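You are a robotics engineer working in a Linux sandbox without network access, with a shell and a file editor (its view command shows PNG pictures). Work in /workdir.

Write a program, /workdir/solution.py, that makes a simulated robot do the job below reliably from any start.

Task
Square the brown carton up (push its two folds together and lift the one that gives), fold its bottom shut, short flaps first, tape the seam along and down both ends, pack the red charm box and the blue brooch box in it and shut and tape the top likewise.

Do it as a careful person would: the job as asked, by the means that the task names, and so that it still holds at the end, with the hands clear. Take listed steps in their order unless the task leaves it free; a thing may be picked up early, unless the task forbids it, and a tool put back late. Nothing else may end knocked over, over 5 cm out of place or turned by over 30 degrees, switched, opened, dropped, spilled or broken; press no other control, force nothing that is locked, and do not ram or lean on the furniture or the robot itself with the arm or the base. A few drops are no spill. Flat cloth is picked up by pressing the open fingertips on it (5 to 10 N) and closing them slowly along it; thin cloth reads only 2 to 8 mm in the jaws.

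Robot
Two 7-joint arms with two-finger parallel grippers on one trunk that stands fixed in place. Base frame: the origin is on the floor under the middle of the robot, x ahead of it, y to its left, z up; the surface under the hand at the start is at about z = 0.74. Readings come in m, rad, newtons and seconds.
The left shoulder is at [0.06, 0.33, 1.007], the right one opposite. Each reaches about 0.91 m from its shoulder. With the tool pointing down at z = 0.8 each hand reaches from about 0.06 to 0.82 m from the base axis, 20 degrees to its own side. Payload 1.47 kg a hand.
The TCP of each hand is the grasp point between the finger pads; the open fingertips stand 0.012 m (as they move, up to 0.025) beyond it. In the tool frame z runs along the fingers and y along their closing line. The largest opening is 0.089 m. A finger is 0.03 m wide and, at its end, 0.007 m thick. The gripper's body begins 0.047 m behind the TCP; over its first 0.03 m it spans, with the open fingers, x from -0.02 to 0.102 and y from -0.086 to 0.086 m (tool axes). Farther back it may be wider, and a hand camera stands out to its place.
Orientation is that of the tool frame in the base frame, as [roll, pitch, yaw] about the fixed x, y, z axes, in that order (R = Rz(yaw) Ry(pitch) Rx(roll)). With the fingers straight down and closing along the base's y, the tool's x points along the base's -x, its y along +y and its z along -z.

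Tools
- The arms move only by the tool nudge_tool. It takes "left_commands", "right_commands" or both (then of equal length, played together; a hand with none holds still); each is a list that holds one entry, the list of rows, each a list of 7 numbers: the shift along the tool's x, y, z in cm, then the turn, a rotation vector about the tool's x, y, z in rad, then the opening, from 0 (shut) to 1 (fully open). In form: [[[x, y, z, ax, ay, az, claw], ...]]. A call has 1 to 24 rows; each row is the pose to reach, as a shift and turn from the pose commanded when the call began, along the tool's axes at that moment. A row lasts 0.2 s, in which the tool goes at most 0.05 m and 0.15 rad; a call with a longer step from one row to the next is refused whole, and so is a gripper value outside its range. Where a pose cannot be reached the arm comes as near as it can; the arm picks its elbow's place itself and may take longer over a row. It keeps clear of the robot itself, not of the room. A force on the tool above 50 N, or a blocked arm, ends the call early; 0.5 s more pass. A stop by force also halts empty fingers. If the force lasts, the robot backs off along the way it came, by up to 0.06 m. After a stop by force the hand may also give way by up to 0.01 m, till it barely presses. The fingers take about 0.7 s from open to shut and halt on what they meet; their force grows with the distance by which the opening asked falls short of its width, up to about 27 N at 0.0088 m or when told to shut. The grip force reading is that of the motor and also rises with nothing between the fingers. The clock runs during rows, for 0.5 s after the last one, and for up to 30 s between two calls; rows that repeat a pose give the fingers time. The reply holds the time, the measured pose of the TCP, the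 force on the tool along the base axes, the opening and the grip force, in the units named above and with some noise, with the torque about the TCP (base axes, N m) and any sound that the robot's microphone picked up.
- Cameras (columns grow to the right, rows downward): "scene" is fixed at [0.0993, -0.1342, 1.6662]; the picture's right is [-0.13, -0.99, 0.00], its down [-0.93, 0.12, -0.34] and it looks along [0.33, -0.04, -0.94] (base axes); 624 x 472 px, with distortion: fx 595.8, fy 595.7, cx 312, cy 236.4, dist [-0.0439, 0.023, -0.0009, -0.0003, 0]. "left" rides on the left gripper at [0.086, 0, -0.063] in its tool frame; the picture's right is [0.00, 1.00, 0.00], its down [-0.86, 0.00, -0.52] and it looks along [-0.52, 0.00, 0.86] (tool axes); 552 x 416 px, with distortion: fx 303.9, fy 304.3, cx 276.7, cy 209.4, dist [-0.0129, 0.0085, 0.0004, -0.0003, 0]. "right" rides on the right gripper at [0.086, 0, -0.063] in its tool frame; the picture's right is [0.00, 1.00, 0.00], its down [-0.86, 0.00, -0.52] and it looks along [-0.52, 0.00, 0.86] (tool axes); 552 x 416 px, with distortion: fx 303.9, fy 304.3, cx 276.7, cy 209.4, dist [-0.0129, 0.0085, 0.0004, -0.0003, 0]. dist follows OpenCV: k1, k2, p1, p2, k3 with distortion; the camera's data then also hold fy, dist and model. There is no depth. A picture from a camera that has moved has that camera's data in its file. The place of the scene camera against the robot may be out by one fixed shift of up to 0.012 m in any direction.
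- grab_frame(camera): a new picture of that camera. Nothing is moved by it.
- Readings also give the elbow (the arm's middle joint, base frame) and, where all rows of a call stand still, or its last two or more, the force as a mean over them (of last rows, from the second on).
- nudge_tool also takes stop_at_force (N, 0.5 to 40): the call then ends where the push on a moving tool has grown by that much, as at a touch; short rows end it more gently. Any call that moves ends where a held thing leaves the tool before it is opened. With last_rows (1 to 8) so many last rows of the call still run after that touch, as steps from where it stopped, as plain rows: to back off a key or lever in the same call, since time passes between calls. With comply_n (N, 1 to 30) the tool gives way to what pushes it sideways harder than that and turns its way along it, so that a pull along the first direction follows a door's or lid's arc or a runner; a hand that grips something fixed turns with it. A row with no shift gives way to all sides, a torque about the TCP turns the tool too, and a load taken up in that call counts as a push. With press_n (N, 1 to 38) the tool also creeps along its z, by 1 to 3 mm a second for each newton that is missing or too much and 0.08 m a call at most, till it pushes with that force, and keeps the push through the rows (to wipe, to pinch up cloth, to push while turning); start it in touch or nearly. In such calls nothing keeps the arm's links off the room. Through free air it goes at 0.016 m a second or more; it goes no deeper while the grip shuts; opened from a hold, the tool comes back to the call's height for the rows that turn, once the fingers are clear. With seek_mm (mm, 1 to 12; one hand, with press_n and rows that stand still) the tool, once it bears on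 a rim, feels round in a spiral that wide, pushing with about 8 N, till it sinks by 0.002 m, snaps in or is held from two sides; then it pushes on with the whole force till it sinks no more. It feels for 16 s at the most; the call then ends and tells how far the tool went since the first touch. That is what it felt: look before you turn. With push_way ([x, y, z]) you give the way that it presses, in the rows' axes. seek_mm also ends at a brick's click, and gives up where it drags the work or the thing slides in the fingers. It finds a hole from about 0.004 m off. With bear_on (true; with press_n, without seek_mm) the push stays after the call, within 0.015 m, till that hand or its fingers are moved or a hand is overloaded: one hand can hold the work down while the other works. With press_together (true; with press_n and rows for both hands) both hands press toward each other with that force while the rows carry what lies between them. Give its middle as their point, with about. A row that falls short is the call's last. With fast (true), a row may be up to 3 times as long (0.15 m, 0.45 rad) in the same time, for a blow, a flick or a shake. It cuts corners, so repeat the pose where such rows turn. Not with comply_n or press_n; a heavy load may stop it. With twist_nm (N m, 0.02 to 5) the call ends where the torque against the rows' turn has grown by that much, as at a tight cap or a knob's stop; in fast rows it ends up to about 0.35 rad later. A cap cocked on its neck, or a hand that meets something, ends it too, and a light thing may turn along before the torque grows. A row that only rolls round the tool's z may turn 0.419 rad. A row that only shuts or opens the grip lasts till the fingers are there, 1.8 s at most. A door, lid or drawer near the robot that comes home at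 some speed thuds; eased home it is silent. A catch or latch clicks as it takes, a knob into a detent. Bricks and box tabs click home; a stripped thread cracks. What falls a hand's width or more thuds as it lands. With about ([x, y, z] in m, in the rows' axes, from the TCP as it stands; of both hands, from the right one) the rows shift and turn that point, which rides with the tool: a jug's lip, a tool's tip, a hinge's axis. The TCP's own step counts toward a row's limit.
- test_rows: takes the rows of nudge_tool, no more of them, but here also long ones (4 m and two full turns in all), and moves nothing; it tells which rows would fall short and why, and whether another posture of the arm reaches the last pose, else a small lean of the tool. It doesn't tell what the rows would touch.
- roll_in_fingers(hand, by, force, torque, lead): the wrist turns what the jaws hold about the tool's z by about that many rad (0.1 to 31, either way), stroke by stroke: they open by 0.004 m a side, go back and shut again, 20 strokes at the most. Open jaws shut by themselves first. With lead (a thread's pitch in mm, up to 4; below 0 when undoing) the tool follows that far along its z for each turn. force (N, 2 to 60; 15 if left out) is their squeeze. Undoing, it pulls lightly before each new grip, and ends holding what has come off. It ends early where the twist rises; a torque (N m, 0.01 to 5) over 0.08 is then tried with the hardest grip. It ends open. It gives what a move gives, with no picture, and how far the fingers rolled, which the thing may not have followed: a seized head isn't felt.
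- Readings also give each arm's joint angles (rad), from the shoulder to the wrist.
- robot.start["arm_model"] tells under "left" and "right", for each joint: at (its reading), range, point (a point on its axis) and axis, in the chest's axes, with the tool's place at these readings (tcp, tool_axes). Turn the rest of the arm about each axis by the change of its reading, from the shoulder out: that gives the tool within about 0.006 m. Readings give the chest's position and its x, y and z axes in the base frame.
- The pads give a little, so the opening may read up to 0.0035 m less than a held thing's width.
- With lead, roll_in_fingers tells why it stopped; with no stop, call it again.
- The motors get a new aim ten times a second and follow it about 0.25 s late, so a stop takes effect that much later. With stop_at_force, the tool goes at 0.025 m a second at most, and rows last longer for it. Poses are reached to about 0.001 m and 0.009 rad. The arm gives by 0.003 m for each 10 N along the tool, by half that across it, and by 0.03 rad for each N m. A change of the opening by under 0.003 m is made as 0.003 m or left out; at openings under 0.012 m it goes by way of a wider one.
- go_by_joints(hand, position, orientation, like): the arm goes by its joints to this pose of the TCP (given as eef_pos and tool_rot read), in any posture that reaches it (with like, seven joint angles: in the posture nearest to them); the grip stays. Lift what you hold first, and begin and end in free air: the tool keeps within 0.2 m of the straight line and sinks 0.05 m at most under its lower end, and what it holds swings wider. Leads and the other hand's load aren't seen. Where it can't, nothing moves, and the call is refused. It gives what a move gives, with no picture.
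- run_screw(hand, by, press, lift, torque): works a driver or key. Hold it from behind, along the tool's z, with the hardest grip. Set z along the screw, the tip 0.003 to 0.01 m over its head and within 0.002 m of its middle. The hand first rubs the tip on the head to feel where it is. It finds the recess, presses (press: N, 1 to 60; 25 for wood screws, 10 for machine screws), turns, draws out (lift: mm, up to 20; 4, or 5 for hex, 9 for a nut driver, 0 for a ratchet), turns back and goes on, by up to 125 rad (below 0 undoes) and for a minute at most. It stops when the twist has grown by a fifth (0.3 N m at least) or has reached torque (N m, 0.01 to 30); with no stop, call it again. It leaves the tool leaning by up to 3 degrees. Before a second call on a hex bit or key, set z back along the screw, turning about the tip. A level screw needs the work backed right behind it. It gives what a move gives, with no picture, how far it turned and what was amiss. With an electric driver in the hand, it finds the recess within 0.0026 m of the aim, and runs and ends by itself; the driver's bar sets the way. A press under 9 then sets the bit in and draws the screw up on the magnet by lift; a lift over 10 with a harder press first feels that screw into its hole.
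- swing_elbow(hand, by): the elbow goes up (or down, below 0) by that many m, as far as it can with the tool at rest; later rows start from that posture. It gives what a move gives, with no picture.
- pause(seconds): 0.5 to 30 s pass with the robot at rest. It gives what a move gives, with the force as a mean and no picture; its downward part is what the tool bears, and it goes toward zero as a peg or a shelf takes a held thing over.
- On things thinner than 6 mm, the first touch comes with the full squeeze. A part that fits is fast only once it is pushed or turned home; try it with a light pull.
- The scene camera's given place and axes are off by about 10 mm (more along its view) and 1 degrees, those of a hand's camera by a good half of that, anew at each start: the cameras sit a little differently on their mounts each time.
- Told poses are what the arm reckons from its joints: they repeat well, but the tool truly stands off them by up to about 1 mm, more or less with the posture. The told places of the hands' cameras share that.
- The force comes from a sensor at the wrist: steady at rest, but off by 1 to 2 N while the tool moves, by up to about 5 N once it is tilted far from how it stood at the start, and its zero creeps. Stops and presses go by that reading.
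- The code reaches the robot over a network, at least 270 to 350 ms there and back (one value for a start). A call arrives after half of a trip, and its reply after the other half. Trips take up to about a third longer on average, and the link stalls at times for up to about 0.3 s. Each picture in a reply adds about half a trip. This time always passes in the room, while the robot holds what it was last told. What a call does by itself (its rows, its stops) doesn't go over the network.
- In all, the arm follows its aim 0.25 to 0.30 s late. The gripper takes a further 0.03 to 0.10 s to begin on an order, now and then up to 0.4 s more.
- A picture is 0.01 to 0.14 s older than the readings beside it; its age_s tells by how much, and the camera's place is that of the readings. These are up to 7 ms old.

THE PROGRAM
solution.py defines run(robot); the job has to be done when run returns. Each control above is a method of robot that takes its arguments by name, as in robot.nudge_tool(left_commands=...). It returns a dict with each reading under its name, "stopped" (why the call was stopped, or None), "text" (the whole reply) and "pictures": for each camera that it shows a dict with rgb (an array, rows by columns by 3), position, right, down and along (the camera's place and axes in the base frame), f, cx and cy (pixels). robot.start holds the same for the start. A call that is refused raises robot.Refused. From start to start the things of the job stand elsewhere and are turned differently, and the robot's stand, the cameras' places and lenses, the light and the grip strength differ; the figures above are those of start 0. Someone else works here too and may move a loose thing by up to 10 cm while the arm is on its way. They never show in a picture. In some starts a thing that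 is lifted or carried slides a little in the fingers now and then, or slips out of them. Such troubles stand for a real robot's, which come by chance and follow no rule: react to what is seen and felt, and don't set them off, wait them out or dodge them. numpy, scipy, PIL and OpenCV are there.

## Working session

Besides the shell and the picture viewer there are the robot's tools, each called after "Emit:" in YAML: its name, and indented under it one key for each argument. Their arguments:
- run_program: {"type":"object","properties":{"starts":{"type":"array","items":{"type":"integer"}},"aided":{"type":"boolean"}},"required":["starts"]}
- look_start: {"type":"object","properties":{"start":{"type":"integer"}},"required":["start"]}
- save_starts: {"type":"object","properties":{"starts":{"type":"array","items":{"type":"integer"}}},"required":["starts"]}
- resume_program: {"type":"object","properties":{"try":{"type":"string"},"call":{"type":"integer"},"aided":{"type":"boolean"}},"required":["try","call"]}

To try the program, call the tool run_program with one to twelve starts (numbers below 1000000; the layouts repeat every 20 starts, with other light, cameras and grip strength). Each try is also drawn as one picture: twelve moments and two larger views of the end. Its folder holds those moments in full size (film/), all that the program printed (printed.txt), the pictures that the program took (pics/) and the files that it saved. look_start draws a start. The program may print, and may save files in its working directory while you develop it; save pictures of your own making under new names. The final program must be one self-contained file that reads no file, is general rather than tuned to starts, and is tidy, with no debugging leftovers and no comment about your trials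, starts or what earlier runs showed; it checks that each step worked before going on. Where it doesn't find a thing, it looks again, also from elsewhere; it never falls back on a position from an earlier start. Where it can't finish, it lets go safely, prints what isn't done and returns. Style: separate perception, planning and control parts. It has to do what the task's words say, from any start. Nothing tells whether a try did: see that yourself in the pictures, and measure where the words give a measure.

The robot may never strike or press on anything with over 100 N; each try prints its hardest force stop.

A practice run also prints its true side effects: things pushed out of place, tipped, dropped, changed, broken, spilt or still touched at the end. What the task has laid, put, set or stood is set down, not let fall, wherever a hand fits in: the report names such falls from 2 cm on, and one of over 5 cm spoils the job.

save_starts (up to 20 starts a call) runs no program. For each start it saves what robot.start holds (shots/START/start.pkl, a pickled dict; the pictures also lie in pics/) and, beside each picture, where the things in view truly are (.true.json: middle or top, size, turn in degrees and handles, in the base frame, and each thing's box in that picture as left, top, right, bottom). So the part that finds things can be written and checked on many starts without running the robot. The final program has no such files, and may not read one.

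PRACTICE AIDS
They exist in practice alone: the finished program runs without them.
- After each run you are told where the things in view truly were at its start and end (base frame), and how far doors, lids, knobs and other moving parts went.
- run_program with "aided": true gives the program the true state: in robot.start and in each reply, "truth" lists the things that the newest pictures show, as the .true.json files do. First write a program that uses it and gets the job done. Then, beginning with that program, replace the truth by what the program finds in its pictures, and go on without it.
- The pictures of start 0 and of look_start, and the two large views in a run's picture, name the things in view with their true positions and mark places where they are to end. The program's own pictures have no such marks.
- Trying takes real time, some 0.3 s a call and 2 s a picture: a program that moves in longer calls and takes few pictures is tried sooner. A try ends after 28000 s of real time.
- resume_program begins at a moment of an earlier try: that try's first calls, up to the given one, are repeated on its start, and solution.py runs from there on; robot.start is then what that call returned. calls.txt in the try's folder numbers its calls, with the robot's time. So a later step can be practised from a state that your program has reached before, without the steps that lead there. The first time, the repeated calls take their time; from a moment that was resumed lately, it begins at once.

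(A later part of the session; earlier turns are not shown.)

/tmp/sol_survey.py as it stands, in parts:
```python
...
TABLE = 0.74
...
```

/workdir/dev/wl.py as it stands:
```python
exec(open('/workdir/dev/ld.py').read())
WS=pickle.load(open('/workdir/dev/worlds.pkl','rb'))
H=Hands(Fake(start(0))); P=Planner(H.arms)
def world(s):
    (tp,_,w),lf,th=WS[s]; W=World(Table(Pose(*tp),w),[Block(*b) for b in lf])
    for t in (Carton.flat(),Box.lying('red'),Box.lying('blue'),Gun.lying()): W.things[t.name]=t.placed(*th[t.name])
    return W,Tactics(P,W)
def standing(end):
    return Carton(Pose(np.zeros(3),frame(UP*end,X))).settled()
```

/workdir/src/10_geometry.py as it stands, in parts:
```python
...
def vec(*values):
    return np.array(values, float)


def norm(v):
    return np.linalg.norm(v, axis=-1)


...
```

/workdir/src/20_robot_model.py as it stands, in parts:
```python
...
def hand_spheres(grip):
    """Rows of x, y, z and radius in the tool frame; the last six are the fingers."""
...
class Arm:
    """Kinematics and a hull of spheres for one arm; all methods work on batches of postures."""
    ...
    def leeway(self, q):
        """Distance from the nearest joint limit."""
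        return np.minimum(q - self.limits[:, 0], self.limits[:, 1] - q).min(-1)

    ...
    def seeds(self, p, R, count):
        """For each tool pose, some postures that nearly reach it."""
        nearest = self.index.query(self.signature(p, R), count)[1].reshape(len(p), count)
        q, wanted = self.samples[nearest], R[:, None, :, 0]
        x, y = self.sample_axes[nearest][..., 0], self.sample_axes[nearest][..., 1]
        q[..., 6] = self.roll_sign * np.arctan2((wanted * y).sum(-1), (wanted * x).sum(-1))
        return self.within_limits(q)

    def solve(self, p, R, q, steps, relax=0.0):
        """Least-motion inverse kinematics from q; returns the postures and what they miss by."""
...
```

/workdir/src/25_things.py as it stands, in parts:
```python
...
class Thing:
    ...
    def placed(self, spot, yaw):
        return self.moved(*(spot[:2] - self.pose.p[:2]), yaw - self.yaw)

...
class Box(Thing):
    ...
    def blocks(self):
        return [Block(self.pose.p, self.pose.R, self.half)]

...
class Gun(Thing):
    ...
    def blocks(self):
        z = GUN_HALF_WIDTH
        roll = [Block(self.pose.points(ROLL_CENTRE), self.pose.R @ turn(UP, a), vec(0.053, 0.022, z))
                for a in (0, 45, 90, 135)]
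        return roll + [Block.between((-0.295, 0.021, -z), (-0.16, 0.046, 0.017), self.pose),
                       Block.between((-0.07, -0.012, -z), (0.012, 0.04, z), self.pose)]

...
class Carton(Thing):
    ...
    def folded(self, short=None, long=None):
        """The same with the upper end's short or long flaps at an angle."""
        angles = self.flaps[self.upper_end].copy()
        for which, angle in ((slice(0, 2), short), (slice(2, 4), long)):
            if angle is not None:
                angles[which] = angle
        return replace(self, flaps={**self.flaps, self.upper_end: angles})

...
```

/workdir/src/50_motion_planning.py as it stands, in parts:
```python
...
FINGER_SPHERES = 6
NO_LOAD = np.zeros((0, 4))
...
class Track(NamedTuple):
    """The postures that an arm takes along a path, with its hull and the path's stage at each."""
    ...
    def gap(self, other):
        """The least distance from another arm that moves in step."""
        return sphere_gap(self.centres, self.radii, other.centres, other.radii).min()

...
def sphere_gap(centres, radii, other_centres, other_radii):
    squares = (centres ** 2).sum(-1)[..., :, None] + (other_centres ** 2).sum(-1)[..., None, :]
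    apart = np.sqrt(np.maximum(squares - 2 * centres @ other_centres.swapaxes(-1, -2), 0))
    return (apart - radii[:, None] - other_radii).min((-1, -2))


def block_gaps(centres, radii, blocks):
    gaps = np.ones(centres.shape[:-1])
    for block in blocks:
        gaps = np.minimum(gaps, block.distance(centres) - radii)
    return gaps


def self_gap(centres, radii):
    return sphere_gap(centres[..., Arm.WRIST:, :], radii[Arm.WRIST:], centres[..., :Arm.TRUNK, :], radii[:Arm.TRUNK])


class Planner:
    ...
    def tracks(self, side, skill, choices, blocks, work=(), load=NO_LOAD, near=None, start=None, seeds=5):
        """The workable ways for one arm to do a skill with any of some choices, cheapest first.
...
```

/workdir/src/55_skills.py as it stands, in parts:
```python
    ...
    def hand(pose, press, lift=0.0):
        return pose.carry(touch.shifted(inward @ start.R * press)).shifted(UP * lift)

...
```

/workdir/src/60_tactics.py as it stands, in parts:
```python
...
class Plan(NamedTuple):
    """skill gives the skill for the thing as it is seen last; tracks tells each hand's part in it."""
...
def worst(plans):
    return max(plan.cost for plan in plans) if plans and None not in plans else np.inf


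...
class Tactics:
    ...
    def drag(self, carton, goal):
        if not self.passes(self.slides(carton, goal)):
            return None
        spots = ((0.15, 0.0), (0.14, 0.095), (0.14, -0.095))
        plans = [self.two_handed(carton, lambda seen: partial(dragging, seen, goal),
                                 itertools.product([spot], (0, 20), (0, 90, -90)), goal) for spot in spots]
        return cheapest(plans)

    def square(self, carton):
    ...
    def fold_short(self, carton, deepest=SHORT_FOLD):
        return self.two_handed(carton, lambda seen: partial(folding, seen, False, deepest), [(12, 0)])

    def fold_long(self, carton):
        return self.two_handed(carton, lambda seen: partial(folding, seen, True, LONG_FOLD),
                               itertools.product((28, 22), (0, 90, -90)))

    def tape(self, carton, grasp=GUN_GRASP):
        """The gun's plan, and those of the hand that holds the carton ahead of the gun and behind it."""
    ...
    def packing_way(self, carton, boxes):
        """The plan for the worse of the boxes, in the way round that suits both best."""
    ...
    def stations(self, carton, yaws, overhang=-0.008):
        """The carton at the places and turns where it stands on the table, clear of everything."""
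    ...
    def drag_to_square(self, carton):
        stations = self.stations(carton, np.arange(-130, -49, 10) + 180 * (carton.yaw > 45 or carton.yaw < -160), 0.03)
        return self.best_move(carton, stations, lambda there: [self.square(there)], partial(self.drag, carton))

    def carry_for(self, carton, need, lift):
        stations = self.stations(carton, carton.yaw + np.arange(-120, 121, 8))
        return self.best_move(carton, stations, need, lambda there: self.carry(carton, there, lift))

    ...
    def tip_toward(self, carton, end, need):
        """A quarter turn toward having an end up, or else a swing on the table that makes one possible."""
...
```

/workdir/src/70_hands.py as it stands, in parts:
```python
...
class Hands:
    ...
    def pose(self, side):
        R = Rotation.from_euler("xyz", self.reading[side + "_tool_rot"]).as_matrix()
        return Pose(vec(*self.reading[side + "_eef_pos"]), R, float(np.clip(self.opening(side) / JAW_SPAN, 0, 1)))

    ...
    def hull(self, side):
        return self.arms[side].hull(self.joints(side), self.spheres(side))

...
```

```bash
cd /workdir && cat src/70_hands.py src/30_views.py
```

```text
# ======================================================================================
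# Control
# ======================================================================================

ROW_SHIFT, ROW_TURN, CALL_ROWS = 0.045, 0.14, 24
HOP = 0.9


class Hands:
    """The robot's controls, in poses of the base frame."""

    def __init__(self, robot):
        self.robot = robot
        self.reading = dict(robot.start)
        chest = Pose(vec(*self.reading["chest position"]),
                     Rotation.from_matrix(np.array(self.reading["chest axes"]).T).as_matrix())
        self.arms = {side: Arm(self.reading["arm_model"][side], chest) for side in SIDES}
        self.aim = {side: self.pose(side) for side in SIDES}
        self.load = {side: NO_LOAD for side in SIDES}
        self.heard = ""

    def pose(self, side):
        R = Rotation.from_euler("xyz", self.reading[side + "_tool_rot"]).as_matrix()
        return Pose(vec(*self.reading[side + "_eef_pos"]), R, float(np.clip(self.opening(side) / JAW_SPAN, 0, 1)))

    def joints(self, side):
        return vec(*self.reading[side + "_joint angles"])

    def force(self, side):
        return vec(*self.reading[side + "_wrist_force"])

    def opening(self, side):
        return self.reading[side + "_opening"]

    def spheres(self, side):
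        return np.r_[hand_spheres(self.pose(side).grip), self.load[side]]

    def hull(self, side):
        return self.arms[side].hull(self.joints(side), self.spheres(side))

    def note(self, reply):
        self.reading.update(reply)
        self.heard += " ".join(line for line in reply["text"].split("\n") if line.startswith("heard"))
        return reply["stopped"]

    def rest(self, seconds=0.5):
        self.note(self.robot.pause(seconds=seconds))

    def picture(self, camera):
        reply = self.robot.grab_frame(camera=camera)
        self.note(reply)
        return self.view(camera, reply["pictures"][camera])

    def view(self, camera, picture):
        hulls = [self.arms[side].hull(self.joints(side), hand_spheres(self.pose(side).grip)) for side in SIDES]
        return View(camera, picture, np.concatenate([np.c_[centres, radii] for centres, radii in hulls]))

    def hop(self, side, goal):
        """Go straight by the joints to a posture."""
        start = self.joints(side)
        count = int(np.ceil(np.abs(goal - start).max() / HOP + 1e-9))
        for t in np.arange(1, count + 1) / count:
            q = start + (goal - start) * t
            pose = self.arms[side].pose(q, self.aim[side].grip)
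            try:
                stop = self.note(self.robot.go_by_joints(
                    hand=side, position=pose.p.tolist(), like=q.tolist(),
                    orientation=Rotation.from_matrix(pose.R).as_euler("xyz").tolist()))
            except self.robot.Refused as refusal:
                return str(refusal)
            self.aim[side] = self.pose(side).gripping(pose.grip) if stop else pose
            if stop:
                return stop
        return None

    def follow(self, paths, step=ROW_SHIFT, patience=3, **options):
        """Lead the hands together through their lists of poses; returns why they stopped, if they did.

        Card that springs off a pad is reported as a held thing lost; hands with no load go on after that.
        """
        rows, last = {side: [] for side in paths}, dict(self.aim)
        for goals in zip(*paths.values()):
            goals = dict(zip(paths, goals))
            count = max(max(norm(goal.p - last[side].p) / step,
                            norm(to_rotvec(last[side].R.T @ goal.R)) / ROW_TURN) for side, goal in goals.items())
            count = int(np.ceil(count + 1e-9))
            for side, goal in goals.items():
                rows[side] += [last[side].toward(goal, (k + 1) / count) for k in range(count)]
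            last.update(goals)
        while rows[side]:
            part = {side: poses[:CALL_ROWS] for side, poses in rows.items()}
            commands = {side + "_commands": [[self.row(side, pose) for pose in poses]] for side, poses in part.items()}
            stop = self.note(self.robot.nudge_tool(**commands, **options))
            for side, poses in part.items():
                drifted = stop or "press_n" in options
                self.aim[side] = self.pose(side).gripping(poses[-1].grip) if drifted else poses[-1]
            if stop and "held thing" in stop and not any(len(self.load[side]) for side in paths) and patience:
                done = int(np.argmin(sum(norm(np.array([pose.p for pose in poses]) - self.aim[side].p)
                                         for side, poses in part.items())))
                return self.follow({side: poses[done:] for side, poses in rows.items()}, step, patience - 1, **options)
            if stop:
                return stop
            rows = {side: poses[CALL_ROWS:] for side, poses in rows.items()}
        return None

    def row(self, side, pose):
        local = self.aim[side].inverse().carry(pose)
        shift, twist = local.p * 100, Rotation.from_matrix(local.R).as_rotvec()
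        return [*shift.tolist(), *twist.tolist(), float(np.clip(pose.grip, 0, 1))]

    def move(self, side, *poses, **options):
        return self.follow({side: poses}, **options)

    def shift(self, side, by, **options):
        return self.move(side, self.aim[side].shifted(by), **options)

    def grip(self, side, grip):
        if abs(grip - self.aim[side].grip) > 0.01:
            self.aim[side] = self.aim[side].gripping(grip)
            self.move(side, self.aim[side])

    def bear(self, ways, force, unloaded, give):
        """Shift the hands, each along its way, till they push with a force; give is in metres a newton."""
        for tries_left in range(4, -1, -1):
            missing = force + np.mean([(self.force(side) - unloaded[side]) @ way for side, way in ways.items()])
            if abs(missing) < 0.2 * force or not tries_left:
                return force - missing
            by = np.clip(missing * give, -0.004, 0.004)
            self.follow({side: [self.aim[side].shifted(way * by)] for side, way in ways.items()})


# ======================================================================================
# Perception: pictures and cameras
# ======================================================================================

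# Hue, its leeway, and the strengths of tint at which likeness rises and falls, all against the table's grey.
COLOURS = {"grey": (0, 360, (-1, -0.5, 0.07, 0.13)), "tan": (57, 11, (0.24, 0.33, 0.60, 0.75)),
           "orange": (63, 11, (0.55, 0.70, 3, 4)), "red": (3, 16, (0.35, 0.55, 3, 4)),
           "blue": (-120, 22, (0.14, 0.24, 3, 4))}


class View:
    """A picture with the camera that took it and the robot's hull at that moment."""

    def __init__(self, camera, picture, spheres):
        self.camera = camera
        self.rgb = np.asarray(picture["rgb"], np.uint8)
        self.focal = vec(picture["f"], picture.get("fy", picture["f"]))
        self.middle = vec(picture["cx"], picture["cy"])
        self.dist = np.array(picture.get("dist", np.zeros(5)), float)
        axes = np.column_stack([picture["right"], picture["down"], picture["along"]])
        self.told = Pose(vec(*picture["position"]), Rotation.from_matrix(axes).as_matrix())
        self.pose = self.told
        self.clear = self.clear_of(spheres)
        self.soft = cv2.GaussianBlur(self.rgb.astype(np.float32), (0, 0), 0.7) + 6
        self.shade = np.log(self.soft)
        self.tint = -np.diff(self.shade, axis=2)
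        self.grey = np.zeros(2, np.float32)
        self.maps = {}

    def correct(self, mount, grey):
        """Apply what is known of the camera: its true place on its mount and its tint of the table."""
        self.pose, self.grey, self.maps = self.told.carry(mount), np.float32(grey), {}
        return self

    def likeness(self, colour):
        """From 0 to 1, how well each pixel has that colour."""
        if colour not in self.maps:
            hue, spread, strengths = COLOURS[colour]
            x, y = np.moveaxis(self.tint - self.grey, 2, 0)
            off = np.abs(wrap(np.degrees(np.arctan2(y, x)) - hue))
            like = np.interp(np.hypot(x, y), strengths, (0, 1, 1, 0)) * np.clip(2 - off / spread, 0, 1)
            self.maps[colour] = like.astype(np.float32)
        return self.maps[colour]

    def rays(self, pixels):
        """Directions in the camera's own axes."""
        K = np.array([[self.focal[0], 0, self.middle[0]], [0, self.focal[1], self.middle[1]], [0, 0, 1]])
        flat = cv2.undistortPoints(np.asarray(pixels, float).reshape(-1, 1, 2), K, self.dist)[:, 0]
        return unit(np.c_[flat, np.ones(len(flat))])

    def project(self, points):
        local = (points - self.pose.p) @ self.pose.R
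        xy = local[..., :2] / np.maximum(local[..., 2:], 1e-3)
        k1, k2, p1, p2, _ = self.dist
        x, y = np.clip(xy[..., 0], -2, 2), np.clip(xy[..., 1], -2, 2)
        r = x * x + y * y
        radial = 1 + k1 * r + k2 * r * r
        bent = np.stack([x * radial + 2 * p1 * x * y + p2 * (r + 2 * x * x),
                         y * radial + 2 * p2 * x * y + p1 * (r + 2 * y * y)], -1)
        return bent * self.focal + self.middle

    def clear_of(self, spheres):
        """1 where the robot cannot be in the picture, else 0."""
        height, width = self.rgb.shape[:2]
        grid = np.stack(np.meshgrid(np.arange(1.5, width, 4), np.arange(1.5, height, 4)), -1)
        centres = (spheres[:, :3] - self.told.p) @ self.told.R
        radii, reach = spheres[:, 3] * 1.1 + 0.008, norm(centres)
        seen = (reach > radii + 0.012) & (centres[:, 2] > 0)
        hidden = self.rays(grid) @ unit(centres[seen]).T > np.sqrt(1 - (radii[seen] / reach[seen]) ** 2)
        clear = 1 - hidden.any(1).reshape(grid.shape[:2]).astype(np.float32)
        return cv2.resize(clear, (width, height), interpolation=cv2.INTER_NEAREST)

    def without(self, blocks):
        """The same view, blind where the blocks may hide something."""
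        view = copy(self)
        view.clear = self.clear.copy()
        for block in blocks:
            corners = block._replace(half=block.half + 0.004).corners()
            points = np.concatenate([corners + (corner - corners) * t for corner in corners for t in (0, 0.25, 0.5)])
            points = points[(points - self.pose.p) @ self.pose.R[:, 2] > 0.005]
            if len(points) > 2:
                cv2.fillConvexPoly(view.clear, cv2.convexHull(np.int32(self.project(points))), 0.0)
        return view

    @staticmethod
    def sample(image, pixels):
        """Values of a map between its pixels; 0 outside of it."""
        flat = pixels.reshape(-1, 2).astype(np.float32)
        padded = np.resize(flat, (len(flat) // 1024 + 1, 1024, 2))
        values = cv2.remap(image, padded, None, cv2.INTER_LINEAR, borderMode=cv2.BORDER_CONSTANT)
        return values.reshape(-1, *image.shape[2:])[:len(flat)].reshape(pixels.shape[:-1] + image.shape[2:])


def matched_rays(views):
    """Pairs of rays that meet in a feature: both views' numbers and the directions in their own axes."""
    sift, found, pairs = cv2.SIFT_create(1500, contrastThreshold=0.02, enable_precise_upscale=True), [], []
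    for view in views:
        keys, marks = sift.detectAndCompute(cv2.cvtColor(view.rgb, cv2.COLOR_RGB2GRAY), view.clear.astype(np.uint8))
        enough = len(keys) > 10
        found.append(enough and (view.rays([k.pt for k in keys]), np.sqrt(marks / marks.sum(1, keepdims=True))))
    for i, j in itertools.combinations([k for k, f in enumerate(found) if f], 2):
        (rays_i, marks_i), (rays_j, marks_j) = found[i], found[j]
        base = views[j].told.p - views[i].told.p
        if norm(base) < 0.05:
            continue
        planes = unit(np.cross(base, rays_i @ views[i].told.R.T))
        unlike = np.sqrt(np.maximum(2 - 2 * marks_i @ marks_j.T, 0))
        unlike[np.abs(planes @ views[j].told.R @ rays_j.T) > 0.09] = 2
        order = np.argpartition(unlike, 1, axis=1)[:, :2]
        best, second = np.take_along_axis(unlike, order, 1).T
        mutual = unlike.argmin(0)[order[:, 0]] == np.arange(len(order))
        pairs += [(i, j, rays_i[k], rays_j[order[k, 0]])
                  for k in np.flatnonzero(mutual & (best < 0.75 * second) & (best < 0.5))]
    return [np.array(column) for column in zip(*pairs)]


def calibrate(views):
    """Each camera's true place on its mount, such that the features of all views line up."""
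    cameras = sorted({view.camera for view in views})
    doubt = np.array([vec(0.008, 0.008, 0.008, 0.014, 0.014, 0.014) * (1.0 if name == "scene" else 0.55)
                      for name in cameras])
    pairs = matched_rays(views)

    def corrections(x):
        return {name: Pose(row[:3], from_rotvec(row[3:])) for name, row in zip(cameras, x.reshape(-1, 6) * doubt)}

    def misses(x):
        fixes = corrections(x)
        poses = [view.told.carry(fixes[view.camera]) for view in views]
        p, R = np.array([pose.p for pose in poses]), np.array([pose.R for pose in poses])
        i, j, a, b = pairs
        a, b, base = np.einsum("nij,nj->ni", R[i], a), np.einsum("nij,nj->ni", R[j], b), p[j] - p[i]
        return (np.cross(a, b) * base).sum(1) / np.hypot(norm(np.cross(base, a)), norm(np.cross(base, b)))

    x = np.zeros(doubt.size)
    if not pairs or len(pairs[0]) < 150:
        return corrections(x)
    for scale in (0.03, 0.015, 0.007, 0.004, 0.002, 0.002):
        weight = 1 / (1 + (misses(x) / scale) ** 2) / (3 * scale)
        x = least_squares(lambda y: np.r_[misses(y) * weight, y], x, max_nfev=4).x
    return corrections(x)


def table_tint(views):
    """The commonest near-neutral tint in front of the robot, in the views of one camera."""
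    spots = level_grid(np.arange(0.25, 0.7, 0.01), np.arange(-0.5, 0.3, 0.01), TABLE)
    tints = []
    for view in views:
        pixels = view.project(spots)
        tints.append(view.sample(view.tint, pixels)[view.sample(view.clear, pixels) > 0.99])
    tints, grey = np.concatenate(tints), np.zeros(2)
    for reach in (0.2, 0.12, 0.08, 0.06, 0.05):
        near = tints[norm(tints - grey) < reach]
        grey = np.median(near, 0) if len(near) > 50 else grey
    return grey


def level_grid(xs, ys, z):
    return np.stack(np.broadcast_arrays(xs[:, None], ys[None, :], z), -1)


def colour_at(views, colour, points):
    """The likeness of a colour at points, over the views that show them, and how many do."""
    total, count = 0, 0
    for view in views:
        pixels = view.project(points)
        seen = view.sample(view.clear, pixels)
        total, count = total + seen * view.sample(view.likeness(colour), pixels), count + seen
    return total / np.maximum(count, 1), count
```

```bash
cd /workdir && cat src/35_finding.py dev/survey_job.py dev/t_find.py
```

```text
# ======================================================================================
# Perception: finding things
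# ======================================================================================

CELL = 0.004


class Sighting(NamedTuple):
    """support is the share of the thing's outline that the pictures bear out."""
    thing: Thing
    support: float


def find_table(views):
    """The grey top, from its near edge and its sides."""
    xs, ys = np.arange(0.0, 1.3, 0.005), np.arange(-1.0, 0.8, 0.005)
    grid = level_grid(xs, ys, TABLE)
    bright = [view.sample(view.shade[..., 1], view.project(grid)) for view in views]
    greys = [colour_at([view], "grey", grid) for view in views]
    total = 0
    for shade, (grey, seen) in zip(bright, greys):
        usual = shade[(grey > 0.5) & (grid[..., 0] > 0.25) & (grid[..., 0] < 0.7)]
        if len(usual):
            total = total + grey * (shade > np.median(usual) - 0.55)
    top = np.float32(total / np.maximum(sum(seen for _, seen in greys), 1))

    def step(profile):
        return np.convolve(profile, np.r_[np.ones(4), 0, -np.ones(4)] / 4, "same")

    best = None
    for yaw in np.arange(-20, 20.1, 0.5):
        turned = grid @ turn(UP, yaw).T
        image = View.sample(top, (turned[..., 1::-1] - (ys[0], xs[0])) / 0.005)
        across, along = step(image[(xs > 0.3) & (xs < 0.7)].mean(0)), step(image[:, (ys > -0.45) & (ys < 0.15)].mean(1))
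        near = np.argmax(along * (xs > 0.16) * (xs < 0.55))
        right, left = np.argmax(across * (ys < -0.25)), np.argmin(across * (ys > 0))
        sharpness = along[near] + across[right] - across[left]
        if best is None or sharpness > best[0]:
            pose = Pose(turn(UP, yaw) @ vec(xs[near], ys[right], 0), turn(UP, yaw))
            best = sharpness, Table(pose, ys[left] - ys[right])
    return best[1] if best[0] > 0.9 else None


def find_leaflet(views, table):
    """Blocks round the leaflet that stands at the back, from the features on its face."""
    i, j, a, b = matched_rays(views)
    p, R = np.array([view.pose.p for view in views]), np.array([view.pose.R for view in views])
    a, b, base = np.einsum("nij,nj->ni", R[i], a), np.einsum("nij,nj->ni", R[j], b), p[j] - p[i]
    normal = np.cross(a, b)
    points = p[i] + a * ((np.cross(base, b) * normal).sum(1) / (normal ** 2).sum(1))[:, None]
    sure = (norm(normal) > 0.2) & (np.abs((base * unit(normal)).sum(1)) < 0.002)
    points = points[sure & (points[:, 2] > TABLE + 0.02) & (points[:, 2] < TABLE + 0.3) & (table.inset(points) > 0)]
    if len(points) < 30:
        return None
    terms = np.c_[np.ones(len(points)), points[:, 1], points[:, 2] - TABLE]
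    picks = np.random.default_rng(0).integers(len(points), size=(200, 3))
    planes = (np.linalg.pinv(terms[picks]) @ points[picks, :1])[..., 0]
    face = np.abs(planes @ terms.T - points[:, 0]) < 0.005
    face = face[face.sum(1).argmax()]
    foot, drift, slant = np.linalg.lstsq(terms[face], points[face, 0], rcond=None)[0]
    axes = frame(UP, vec(1, -drift, 0))
    sideways = np.percentile((points[face] - vec(foot, 0, 0)) @ axes[:, 1], (0.5, 99.5))
    half = max(LEAFLET_SIZE[1] / 2, LEAFLET_SIZE[1] - 0.02 - np.ptp(sideways) / 2)
    stand = Pose(vec(foot, 0, TABLE) + axes[:, 1] * sideways.mean(), axes)
    lean = np.degrees(np.arctan(slant * axes[0, 0]))
    front = Pose(stand.p, axes @ turn(vec(0, 1, 0), lean))
    return [Block.between((0, -half, 0), (0.06, half, LEAFLET_SIZE[2] / cos(lean)), front),
            Block.between((0.1, -half, 0), (LEAFLET_SIZE[0], half, LEAFLET_SIZE[2] * 0.75), stand)]


def likely_places(views, thing, centre, reach, yaws, table, count):
    """The thing at the few places and turns where its colours fit best."""
    marks = thing.marks()
    pad = int(max(norm(mark.points).max() for mark in marks) / CELL) + 2
    cells = 2 * int(reach / CELL / 2)
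    xs, ys = (c + CELL * np.arange(-cells - pad, cells + pad + 1) for c in centre[:2])
    scores = np.zeros((len(yaws), cells + 1, cells + 1), np.float32)
    for mark in marks:
        grid = level_grid(xs, ys, mark.z)
        image = np.float32(colour_at(views, mark.colour, grid)[0] * (table.inset(grid) > -0.03))
        image = cv2.GaussianBlur(image, (0, 0), 0.8) * (mark.weight / len(mark.points))
        for score, yaw in zip(scores, yaws):
            for i, j in np.round(mark.points @ turn(UP, yaw)[:2, :2].T / CELL).astype(int) + pad:
                score += image[i:i + 2 * cells + 1:2, j:j + 2 * cells + 1:2]
    places = []
    for _ in range(count):
        k, i, j = np.unravel_index(scores.argmax(), scores.shape)
        if scores[k, i, j] > 0.2:
            places.append(thing.placed(vec(xs[pad + 2 * i], ys[pad + 2 * j]), yaws[k]))
        scores[np.abs(wrap(yaws - yaws[k])) < 9, max(i - 1, 0):i + 2, max(j - 1, 0):j + 2] = 0
    return places


def outline(view, solids):
    """Points along the solids' outline in a view: two vertex numbers, share, outward normal, colour."""
    vertices = np.concatenate([solid.vertices for solid in solids])
    pixels, depths = np.float32(view.project(vertices)), (vertices - view.pose.p) @ view.pose.R[:, 2]
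    covered = {solid.colour: np.zeros(view.clear.shape, np.uint8) for solid in solids}
    rows, first = [], 0
    for solid in solids:
        own = slice(first, first + len(solid.vertices))
        ring, first = first + cv2.convexHull(pixels[own], returnPoints=False)[:, 0], own.stop
        if depths[own].min() < 0.02:
            continue
        cv2.fillConvexPoly(covered[solid.colour], np.int32(pixels[ring] * 16), 1, cv2.LINE_8, 4)
        for a, b in zip(ring, np.roll(ring, -1)):
            dx, dy = pixels[b] - pixels[a]
            count = int(np.hypot(dx, dy) / 6 + 0.6)
            rows += [(a, b, (k + 0.5) / count, dy, -dx, list(covered).index(solid.colour)) for k in range(count)]
    rows = np.array(rows).reshape(-1, 6)
    a, b, share, normals = rows[:, 0].astype(int), rows[:, 1].astype(int), rows[:, 2:3], unit(rows[:, 3:5])
    colours = np.array(list(covered))[rows[:, 5].astype(int)]
    at = view.project(vertices[a] * (1 - share) + vertices[b] * share)
    keep = np.minimum(view.sample(view.clear, at + 5 * normals), view.sample(view.clear, at - 5 * normals)) > 0.99
    for colour, mask in covered.items():
        keep &= (colours != colour) | (view.sample(mask, at + 2.2 * normals) + view.sample(mask, at + 5 * normals) == 0)
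    return a[keep], b[keep], share[keep], normals[keep], colours[keep]


def nearest_edges(view, at, normals, colours, window):
    """How many pixels outward the colour really ends, and how clearly."""
    offsets = np.arange(-window - 4, window + 4.1, 0.5)
    pixels = at[:, None] + normals[:, None] * offsets[:, None]
    tangents = normals[:, None, ::-1] * (1, -1)
    rgb = 1 + sum(view.sample(view.soft, pixels + k * tangents) for k in (-1.5, 0, 1.5)) / 3
    like = np.zeros(pixels.shape[:2])
    for colour in set(colours):
        like[colours == colour] = view.sample(view.likeness(colour), pixels[colours == colour])
    change, usual = rgb[:, 10:-6] - rgb[:, 6:-10], rgb[:, 8:-8]
    lighter = (change * unit(usual)).sum(-1)
    strength = np.hypot(norm(change - lighter[..., None] * unit(usual)), 0.2 * lighter) / norm(usual)
    inside = np.maximum.reduce([like[:, k:k - 16] for k in (0, 2, 4)])
    clarity = strength * inside * view.sample(view.clear, pixels[:, 8:-8] + 3 * normals[:, None]) * (1 - 0.85 * np.maximum(like[:, 13:-3], like[:, 15:-1]))
    peak = (clarity / (1 + (offsets[8:-8] / (1.5 * window)) ** 2)).argmax(1)
    near = strength * (np.abs(np.arange(strength.shape[1]) - peak[:, None]) <= 3)
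    near = np.maximum(near - 0.6 * near.max(1, keepdims=True), 0) + 1e-12
    return near @ offsets[8:-8] / near.sum(1), np.clip(clarity[np.arange(len(peak)), peak] / 0.03, 0, 1)


def fit_outline(views, solids_for, doubts, windows=(12, 8, 5, 3, 3)):
    """The changes, of about the size of doubts, with which a model's outline lies on the pictures' edges."""
    x, support = np.zeros(len(doubts)), 0.0
    for window in windows:
        solids = solids_for(x * doubts)
        shapes = np.array([np.concatenate([solid.vertices for solid in solids_for((x + nudge) * doubts)])
                           for nudge in np.r_[np.zeros((1, len(x))), 0.01 * np.eye(len(x))]])
        found = []
        for view in views:
            a, b, share, normals, colours = outline(view, solids)
            if len(a) > 3:
                at = view.project(shapes[:, a] * (1 - share) + shapes[:, b] * share)
                slopes = ((at[1:] - at[0]) * normals).sum(-1).T / 0.01
                found.append((slopes, *nearest_edges(view, at[0], normals, colours, window)))
        if sum(len(f[0]) for f in found) < 20:
            return x * doubts, 0.0
        slopes, gaps, clarity = map(np.concatenate, zip(*found))
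        step = np.zeros(len(x))
        for scale in (window, window / 2, window / 3, window / 3):
            weight = 0.2 * clarity / (1 + ((gaps - slopes @ step) / scale) ** 2) ** 2
            step = np.linalg.solve(slopes.T * weight @ slopes + np.eye(len(x)), slopes.T @ (weight * gaps) - x)
        x = x + step
        support = float(np.mean((clarity > 0.4) & (np.abs(gaps - slopes @ step) < 2)))
    return x * doubts, support


def refine(views, thing):
    change, support = fit_outline(views, lambda x: thing.varied(x).solids(), thing.doubts())
    return Sighting(thing.varied(change), support)


def refine_held(views, thing):
    """A thing in the jaws may have slid and turned between the pads, which lie across its y."""
    def slid(x):
        return replace(thing, pose=thing.pose.carry(pivot.carry(Pose(x[:3], from_rotvec(x[3:]))).carry(pivot.inverse())))

    pivot = Pose(GUN_GRASP.p * isinstance(thing, Gun), np.eye(3))
    change, support = fit_outline(views, lambda x: slid(x).solids(), vec(0.01, 0.0007, 0.004, 0.008, 0.1, 0.008),
                                  (40, 24, 12, 8, 5, 5))
    return Sighting(slid(change), support)


def in_sight(views, thing):
    """The share of a thing's top that the best of the views shows."""
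    points = np.concatenate([block.corners() for block in thing.blocks()])
    return max(view.sample(view.clear, view.project(points)).mean() for view in views)


def find(views, thing, table, reach=None, turns=180):
    """The best sighting of a thing within reach of where it is thought to be, or else on the whole table."""
    centre = thing.pose.p if reach else table.pose.points(vec(TABLE_DEPTH / 2, table.width / 2, 0))
    yaws = thing.yaw + np.arange(-turns, turns + 1, 5.0)
    guesses = likely_places(views, thing, centre, reach or table.width / 2 + 0.05, yaws, table, 3)
    return max((refine(views, guess) for guess in guesses + [thing] * bool(reach)),
               key=lambda sighting: sighting.support, default=Sighting(thing, 0.0))


def right_way_round(views, flat):
    """A flat carton's outline fits two ways; the slots of its upper layer tell which is true."""
    def slot_darkness(carton):
        level = Pose(at_height(carton.pose.p, TABLE + 0.01), turn(UP, carton.yaw))
        spots = level.points(level_grid(np.arange(-0.044, -0.017, 0.001), np.r_[-115:-55:5, 60:120:5] / 1000, 0.0))
        depth = 0.0
        for view in views:
            pixels = view.project(spots)
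            seen = view.sample(view.clear, pixels).min(0) > 0.99
            if seen.sum() > 5:
                profile = view.sample(view.shade[..., 1], pixels)[:, seen].mean(1)
                depth += np.median(profile) - profile.min()
        return depth

    return refine(views, max((flat, flat.moved(0, 0, 180)), key=slot_darkness))


import pickle
ROOM=[Block.between((-0.3,-0.6,0.0),(0.17,0.6,0.74)),Block.between((-0.3,-0.12,0.0),(-0.04,0.12,2.0))]
def run(robot):
    H=Hands(robot); P=Planner(H.arms); data=[]; T={}
    blocks=ROOM+[Block.between((0.2,-1.2,0.0),(1.3,1.2,0.86)),Block.between((0.57,-1.2,0.0),(1.3,1.2,1.03))]
    for side in SIDES:
        c,r=zip(*(H.hull(s) for s in SIDES))
        data.append((side,robot.start['pictures'][side],np.c_[np.concatenate(c),np.concatenate(r)]))
    def go(side,paths):
        tr=P.tracks(side,paths,blocks,near=H.joints(side),seeds=8)
        for t in tr[:3]:
            r=P.route(side,H.joints(side),t.q[0],H.spheres(side),blocks,H.hull(other(side)))
            if r is None: print('noroute'); continue
            for q in r:
                s=H.hop(side,q)
                if s: print('STOP',s); break
            else: return True
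        print('failed',side,len(tr))
    for side in SIDES:
        m=H.arms[side].mirror
        go(side,{y:[Pose(vec(0.33,m*0.45,1.16),frame(-UP,heading(y)),1.0)] for y in range(0,360,30)})
    for side in SIDES:
        m=H.arms[side].mirror; y0=-0.1+m*0.25
        for eye,tg,rolls in (((0.33,y0,1.2),(0.62,-0.12,0.74),(150,180,210)),((0.38,y0-m*0.22,1.22),(0.62,-0.1+m*0.1,0.74),(90,-90)),((0.36,y0-m*0.05,1.19),(0.7,-0.12,0.8),(0,)),((0.42,y0,1.28),(0.48,y0-m*0.06,0.74),(0,))):
            if go(side,{r:[camera_pose(vec(*eye),vec(*tg),r)] for r in rolls}):
                rep=robot.grab_frame(camera=side); H.note(rep); c,r=zip(*(H.hull(s) for s in SIDES))
                data.append((side,rep['pictures'][side],np.c_[np.concatenate(c),np.concatenate(r)]))
                t=rep.get('truth') or []; T.update({x['name']:x for x in (t['things'] if isinstance(t,dict) else t)})
        go(side,{y:[Pose(vec(0.33,m*0.45,1.16),frame(-UP,heading(y)),1.0)] for y in range(0,360,30)})
    rep=robot.grab_frame(camera='scene'); H.note(rep); c,r=zip(*(H.hull(s) for s in SIDES))
    data.append(('scene',rep['pictures']['scene'],np.c_[np.concatenate(c),np.concatenate(r)]))
    t=rep.get('truth') or []; T.update({x['name']:x for x in (t['things'] if isinstance(t,dict) else t)})
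    pickle.dump((data,T),open('survey.pkl','wb'))
exec(open('/workdir/dev/ld.py').read())
for f in SURV:
    s,views,T=survey(f); t0=time.time()
    for c in ('left','right','scene'):
        g=table_tint([v for v in views if v.camera==c])
        for v in views:
            if v.camera==c: v.grey=np.float32(g)
    tb=find_table(views); t1=time.time(); lf=find_leaflet(views,tb); t2=time.time()
    o='%2d table %s %.0f %.2f %.2f'%(s,tb.pose.p[:2],bearing(tb.pose.R[:,0]),tb.depth,tb.width)
    t=T.get('carton leaflet',{'yaw':-90,'centre':[0,0,0]}); n=heading(t['yaw']+90); foot=lf[1].centre-lf[1].axes[:,0]*(0.1+0.0475)
    o+=' leaf %s %.0f hw%.3f'%(((foot-vec(*t['centre'])+n*0.0965)[:2]*1000).round(0),bearing(lf[1].axes[:,0])-90-t['yaw'],lf[0].half[1])
    for th,n in((Carton.flat(),'brown carton'),(Box.lying('red'),'red charm box'),(Box.lying('blue'),'blue brooch box'),(Gun.lying(),'red tape gun')):
        r=find(views,th,tb)
        if n=='brown carton': r=right_way_round(views,r.thing)
        t=T.get(n,{'yaw':0,'centre':[0,0,0]}); c=vec(*t['centre']); th=r.thing
        p=th.middle if 'gun' in n else th.pose.p-heading(th.yaw)*0.075*('carton' in n)
        dy=wrap(th.yaw-t['yaw']+90,180) if 'box' in n else wrap(th.yaw-t['yaw'])
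        o+=' | %.1f %.1f %.1f s%.2f'%(*((p-c)@turn(UP,th.yaw)*1000)[:2],dy,r.support)
    print(o,'t %.1f %.1f %.1f'%(t1-t0,t2-t1,time.time()-t2))
```

```bash
cd /workdir && cat > dev/t_prof.py <<'E'
exec(open('/workdir/dev/wl.py').read())
import cProfile,pstats
def T_(tag,f):
    t0=time.time(); r=f(); print(tag,'%.2fs'%(time.time()-t0),flush=True); return r
s=int(sys.argv[1]); W,T=world(s); c=W.things['carton']
print(c.pose.p,c.yaw,W.table.pose.p,W.table.width)
p=T_('square',lambda:T.square(c)); print(p and p.cost)
st=T_('stations',lambda:T.stations(c,np.arange(-130,-49,10),0.03)); print(len(st))
r=T_('sq x20',lambda:[worst([T.square(x)]) for x in st[::max(1,len(st)//20)]]); print(np.round(r,2))
r=T_('drag x10',lambda:[worst([T.drag(c,x)]) for x in st[::max(1,len(st)//10)]]); print(np.round(r,2))
E
export OMP_NUM_THREADS=1 OPENBLAS_NUM_THREADS=1; timeout 200 python3 dev/t_prof.py 0 & timeout 200 python3 dev/t_prof.py 6 > /tmp/o6; wait; cat /tmp/o6; ps aux --sort=-%cpu | head -5
```

```text
[ 0.389 -0.283  0.746] -108.79673685336384 [ 0.166 -0.641  0.   ] 0.7850000000000008
square 0.00s
None
stations 0.14s
12
sq x20 0.39s
[0.76 0.85  inf  inf  inf  inf  inf  inf  inf  inf  inf  inf]
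drag x10 1.48s
[0.41 0.4  0.45 0.44 0.43 0.42 0.41 0.41 0.45 0.44 0.44 0.46]
[ 0.485 -0.093  0.746] -97.7438500619376 [ 0.295 -0.493  0.   ] 0.7850000000000007
square 0.07s
0.6687665641267778
stations 0.14s
58
sq x20 1.54s
[1.74 1.35 0.78 0.45  inf 1.25 0.58 0.96  inf  inf  inf 2.65 2.24  inf  inf  inf  inf  inf  inf  inf  inf  inf  inf  inf  inf  inf  inf  inf  inf]
drag x10 2.05s
[ inf 0.36 0.34 0.29 0.27 0.37 0.32 0.29 0.38 0.35 0.41 0.38]
USER       PID %CPU %MEM    VSZ   RSS TTY      STAT START   TIME COMMAND
root      1896  0.4  0.0      0     0 ?        I    14:35   0:32 [kdamond.0]
root         1  0.3  0.3  65772 13376 ?        S<Ll 13:46   0:36 /process_api --firecracker-init --addr 0.0.0.0:2024 --max-ws-buffer-size 32768 --block-local-connections --log-vsock-port 5002 --control-vsock-port 5001 --listen-vsock-port 2024 --tcp-readiness-only --auth-required
```

```bash
cd /workdir && cat > dev/t_plan.py <<'E'
exec(open('/workdir/dev/wl.py').read())
import collections
CNT=collections.Counter()
for n in ('drag','square','tip','carry','fold_short','fold_long','tape','pack','take_box'):
    def wrapf(f,n=n):
        def g(*a,**k):
            t0=time.time(); r=f(*a,**k); CNT[n]+=1; CNT[n+'_ok']+=bool(r); CNT[n+'_t']+=time.time()-t0; return r
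        return g
    setattr(Tactics,n,wrapf(getattr(Tactics,n)))
def d(p,t0): return '%.2f@(%.2f %.2f %d)%ds'%(p.cost,*p.goal.pose.p[:2],p.goal.yaw,time.time()-t0) if p else 'NONE'
V=os.environ.get('V')
def one(s):
    W,T=world(s); c=W.things['carton']; o=['%d'%s]
    def go(tag,f):
        nonlocal c
        CNT.clear(); t0=time.time(); p=f(); o.append(tag+' '+d(p,t0))
        if V: print(o[-1],{k:round(v) for k,v in CNT.items()},flush=True)
        if not p: raise Setback
        c=W.things['carton']=p.goal
    tapeneed=lambda x:(lambda t:t and t+[T.fold_long(x)])(T.tape(x.folded(84,47)))
    try:
        if worst([T.square(c)])>0.9: go('drag',lambda:T.drag_to_square(c))
        go('sq',lambda:T.square(c))
        for _ in range(3):
            if c.upper_end!=BOTTOM: go('tip',lambda:T.tip_toward(c,BOTTOM,lambda x:[T.fold_short(x)]))
        o.append('short %.2f'%worst([T.fold_short(c)])); c=c.folded(84)
        go('carry',lambda:T.carry_for(c,tapeneed,0.02)); o.append('tape %.2f'%worst(tapeneed(c))); c=c.folded(90,90)
        for _ in range(4):
            if c.upper_end!=TOP: go('tip',lambda:T.tip_toward(c,TOP,lambda x:[Plan(None,{0:Track(0,0,0,0,0,0.3)})]))
        bx=[W.things['red box'],W.things['blue box']]
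        pk=lambda x:(lambda f:[f,f and T.packing_way(x,bx)])(T.fold_short(x))
        go('carry',lambda:T.carry_for(c,pk,0.02)); o.append('pack %s'%[round(float(p.cost),2) for p in pk(c)]); del W.things['red box'],W.things['blue box']; c=c.folded(84)
        go('carry',lambda:T.carry_for(c,tapeneed,0.005)); o.append('tape %.2f'%worst(tapeneed(c)))
    except Setback: pass
    print(' | '.join(o),flush=True)
for s in sys.argv[1:]: one(int(s))
E
export OMP_NUM_THREADS=1 OPENBLAS_NUM_THREADS=1; V=1 timeout 300 python3 dev/t_plan.py 0 & V=1 timeout 300 python3 dev/t_plan.py 6 > /tmp/o6; wait; echo; cat /tmp/o6
```

```text
drag 0.41@(0.37 -0.27 -99)1s {'square': 18, 'square_ok': 7, 'square_t': 1, 'drag': 2, 'drag_ok': 2, 'drag_t': 0}
sq 0.76@(0.38 -0.20 -99)0s {'square': 1, 'square_ok': 1, 'square_t': 0}
tip 0.49@(0.37 -0.30 -90)18s {'fold_short': 339, 'fold_short_ok': 0, 'fold_short_t': 14, 'tip': 44, 'tip_ok': 42, 'tip_t': 3}
tip 0.49@(0.37 -0.30 -90)19s {'fold_short': 339, 'fold_short_ok': 0, 'fold_short_t': 15, 'tip': 43, 'tip_ok': 42, 'tip_t': 4}
tip 0.54@(0.39 -0.33 -90)21s {'fold_short': 339, 'fold_short_ok': 0, 'fold_short_t': 18, 'tip': 42, 'tip_ok': 42, 'tip_t': 3}

sq 0.67@(0.49 -0.02 -97)0s {'square': 1, 'square_ok': 1, 'square_t': 0}
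tip 0.39@(0.46 -0.04 -90)31s {'fold_short': 481, 'fold_short_ok': 0, 'fold_short_t': 28, 'tip': 42, 'tip_ok': 42, 'tip_t': 3}
tip 0.36@(0.48 -0.01 -90)30s {'fold_short': 481, 'fold_short_ok': 0, 'fold_short_t': 27, 'tip': 42, 'tip_ok': 42, 'tip_t': 3}
tip 0.39@(0.50 -0.10 -90)27s {'fold_short': 481, 'fold_short_ok': 0, 'fold_short_t': 23, 'tip': 43, 'tip_ok': 42, 'tip_t': 4}Traceback (most recent call last):
  File "/workdir/dev/t_plan.py", line 36, in <module>
    for s in sys.argv[1:]: one(int(s))
                           ~~~^^^^^^^^
  File "/workdir/dev/t_plan.py", line 26, in one
    o.append('short %.2f'%worst([T.fold_short(c)])); c=c.folded(84)
                                                       ~~~~~~~~^^^^
  File "<string>", line 470, in folded
KeyError: 0
Traceback (most recent call last):
  File "/workdir/dev/t_plan.py", line 36, in <module>
    for s in sys.argv[1:]: one(int(s))
                           ~~~^^^^^^^^
  File "/workdir/dev/t_plan.py", line 26, in one
    o.append('short %.2f'%worst([T.fold_short(c)])); c=c.folded(84)
                                                       ~~~~~~~~^^^^
  File "<string>", line 470, in folded
KeyError: 0
```

```bash
cd /workdir && cat >> dev/wl.py <<'E'
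def why(side,skill,choice,blocks,work=(),load=NO_LOAD,seeds=12):
    arm=P.arms[side]; path=skill(*choice); st=[k for k,v in path.items() for _ in v]; path=sum(path.values(),[])
    p=np.array([x.p for x in path]); R=np.array([x.R for x in path]); hand=np.array([np.r_[hand_spheres(x.grip),load] for x in path])
    body=len(hand[0])-len(load)-FINGER_SPHERES; tool=p[:,None]+hand[...,:3]@R.swapaxes(-1,-2); gaps=block_gaps(tool,hand[0,:,3],blocks)
    gaps[...,:body]=np.minimum(gaps[...,:body],tool[...,:body,2]-hand[0,:body,3]-TABLE)-0.003
    s=norm(p-0.22*R[...,2]-arm.shoulder); k=np.unravel_index(gaps.argmin(),gaps.shape)
    o='%s %s room %.3f@%s/%d stretch %.2f-%.2f'%(side,choice if len(str(choice))<40 else '',gaps.min(),st[k[0]],k[1],s.min(),s.max())
    q=arm.seeds(p[:1],R[:1],seeds)[0]; Q=np.zeros((len(q),0,7))
    for t in range(len(p)):
        q,m=arm.solve(p[t],R[t],q,8 if t==0 else 4,0.1*(t==0)*(np.arange(len(q))%2)[:,None]); g=(m<0.001)&(arm.leeway(q)>0.12)
        if not g.any(): return print(o,'IK lost at',t,st[t],m.min().round(4),q[m.argmin()].round(2))
        q,Q=q[g],np.concatenate([Q,q[:,None]],1)[g]
    c,r=arm.hull(Q,hand); L=slice(Arm.TRUNK,len(Arm.LINKS))
    print(o,'n',len(Q),'link',np.minimum(block_gaps(c[...,L,:],r[L],[*blocks,*work]),c[...,L,2]-r[L]-TABLE).min((1,2)).max().round(3),'self',self_gap(c,r).min(1).max().round(3))
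E
cat > /tmp/a.py <<'E'
exec(open('/workdir/dev/wl.py').read())
W,T=world(6); c=standing(BOTTOM).placed(vec(0.45,-0.1),-90); W.things['carton']=c
for side,role in (('left',-1),('right',1)):
    why(side,partial(folding,c,False,152),(role,12,0),W.blocks('carton'),c.blocks())
a=P.tracks('left',partial(folding,c,False,152),[(-1,12,0)],W.blocks('carton'),c.blocks()); b=P.tracks('right',partial(folding,c,False,152),[(1,12,0)],W.blocks('carton'),c.blocks())
print(len(a),len(b),[round(x.gap(y),4) for x in a for y in b])
x,y=a[0],b[0]; print(sphere_gap(x.centres,x.radii,y.centres,y.radii))
t=sphere_gap(x.centres,x.radii,y.centres,y.radii).argmin(); g=norm(x.centres[t][:,None]-y.centres[t])-x.radii[:,None]-y.radii; print(np.unravel_index(g.argmin(),g.shape), x.centres[t][-6:], y.centres[t][-6:])
E
python3 /tmp/a.py; grep -n "def fold\|def short\|def flaps" -A28 dev/e*.py | head -120
```

```text
left (-1, 12, 0) room 0.180@fold/3 stretch 0.50-0.54 n 11 link 0.078 self 0.288
right (1, 12, 0) room 0.140@fold/3 stretch 0.42-0.48 n 12 link 0.078 self 0.231
4 5 [np.float64(0.0012), np.float64(0.0012), np.float64(0.0012), np.float64(0.0012), np.float64(0.0012), np.float64(0.0012), np.float64(0.0012), np.float64(0.0012), np.float64(0.0012), np.float64(0.0012), np.float64(0.0012), np.float64(0.0012), np.float64(0.0012), np.float64(0.0012), np.float64(0.0012), np.float64(0.0012), np.float64(0.0012), np.float64(0.0012), np.float64(0.0012), np.float64(0.0012)]
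[0.201 0.201 0.17  0.134 0.096 0.06  0.03  0.01  0.003 0.001 0.005 0.016 0.034 0.012 0.002 0.002 0.013 0.044 0.164]
(np.int64(18), np.int64(18)) [[ 0.444 -0.048  0.944]
 [ 0.448 -0.045  0.913]
 [ 0.448 -0.063  0.917]
 [ 0.456 -0.048  0.944]
 [ 0.452 -0.045  0.913]
 [ 0.452 -0.063  0.917]] [[ 0.456 -0.152  0.944]
 [ 0.452 -0.155  0.913]
 [ 0.452 -0.137  0.917]
 [ 0.444 -0.152  0.944]
 [ 0.448 -0.155  0.913]
 [ 0.448 -0.137  0.917]]
```

```bash
cd /workdir && sed -i 's/partial(folding, seen, False, deepest), \[(12, 0)\])/partial(folding, seen, False, deepest), [(15, 0)])/' src/60_tactics.py && export OMP_NUM_THREADS=1 OPENBLAS_NUM_THREADS=1; V=1 timeout 400 python3 dev/t_plan.py 0 & V=1 timeout 400 python3 dev/t_plan.py 6 > /tmp/o6; wait; echo; cat /tmp/o6
```

```text
drag 0.41@(0.37 -0.27 -99)1s {'square': 18, 'square_ok': 7, 'square_t': 1, 'drag': 2, 'drag_ok': 2, 'drag_t': 0}
sq 0.76@(0.38 -0.20 -99)0s {'square': 1, 'square_ok': 1, 'square_t': 0}
tip 1.66@(0.39 -0.18 -90)2s {'fold_short': 28, 'fold_short_ok': 28, 'fold_short_t': 1, 'tip': 16, 'tip_ok': 15, 'tip_t': 1}
carry 0.37@(0.39 -0.18 29)15s {'tape': 179, 'tape_ok': 27, 'tape_t': 12, 'fold_long': 27, 'fold_long_ok': 26, 'fold_long_t': 2, 'carry': 18, 'carry_ok': 17, 'carry_t': 1}
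tip 0.94@(0.37 -0.30 -60)6s {'tip': 107, 'tip_ok': 64, 'tip_t': 6}
tip 1.13@(0.37 -0.24 -149)1s {'tip': 19, 'tip_ok': 15, 'tip_t': 1}
carry 0.35@(0.36 -0.15 178)5s {'fold_short': 45, 'fold_short_ok': 27, 'fold_short_t': 2, 'take_box': 54, 'take_box_ok': 54, 'take_box_t': 1, 'pack': 216, 'pack_ok': 190, 'pack_t': 2, 'carry': 15, 'carry_ok': 15, 'carry_t': 1}

sq 0.67@(0.49 -0.02 -97)0s {'square': 1, 'square_ok': 1, 'square_t': 0}
tip 0.73@(0.50 -0.01 -100)2s {'fold_short': 29, 'fold_short_ok': 29, 'fold_short_t': 1, 'tip': 17, 'tip_ok': 15, 'tip_t': 1}
carry 0.28@(0.45 -0.16 -148)9s {'tape': 82, 'tape_ok': 30, 'tape_t': 5, 'fold_long': 30, 'fold_long_ok': 30, 'fold_long_t': 3, 'carry': 18, 'carry_ok': 18, 'carry_t': 1}
tip 1.31@(0.50 -0.04 80)7s {'tip': 106, 'tip_ok': 86, 'tip_t': 7}
tip 1.07@(0.41 -0.22 20)1s {'tip': 20, 'tip_ok': 10, 'tip_t': 1}
carry 0.33@(0.47 0.02 92)7s {'fold_short': 42, 'fold_short_ok': 36, 'fold_short_t': 3, 'take_box': 72, 'take_box_ok': 72, 'take_box_t': 1, 'pack': 288, 'pack_ok': 269, 'pack_t': 2, 'carry': 24, 'carry_ok': 24, 'carry_t': 1}Traceback (most recent call last):
  File "/workdir/dev/t_plan.py", line 36, in <module>
    for s in sys.argv[1:]: one(int(s))
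                           ~~~^^^^^^^^
  File "/workdir/dev/t_plan.py", line 32, in one
    go('carry',lambda:T.carry_for(c,pk,0.02)); o.append('pack %s'%[round(float(p.cost),2) for p in pk(c)]); del W.things['red box'],W.things['blue box']; c=c.folded(84)
                                                                               ^^^^^^
AttributeError: 'NoneType' object has no attribute 'cost'
Traceback (most recent call last):
  File "/workdir/dev/t_plan.py", line 36, in <module>
    for s in sys.argv[1:]: one(int(s))
                           ~~~^^^^^^^^
  File "/workdir/dev/t_plan.py", line 32, in one
    go('carry',lambda:T.carry_for(c,pk,0.02)); o.append('pack %s'%[round(float(p.cost),2) for p in pk(c)]); del W.things['red box'],W.things['blue box']; c=c.folded(84)
                                                                               ^^^^^^
AttributeError: 'NoneType' object has no attribute 'cost'
```

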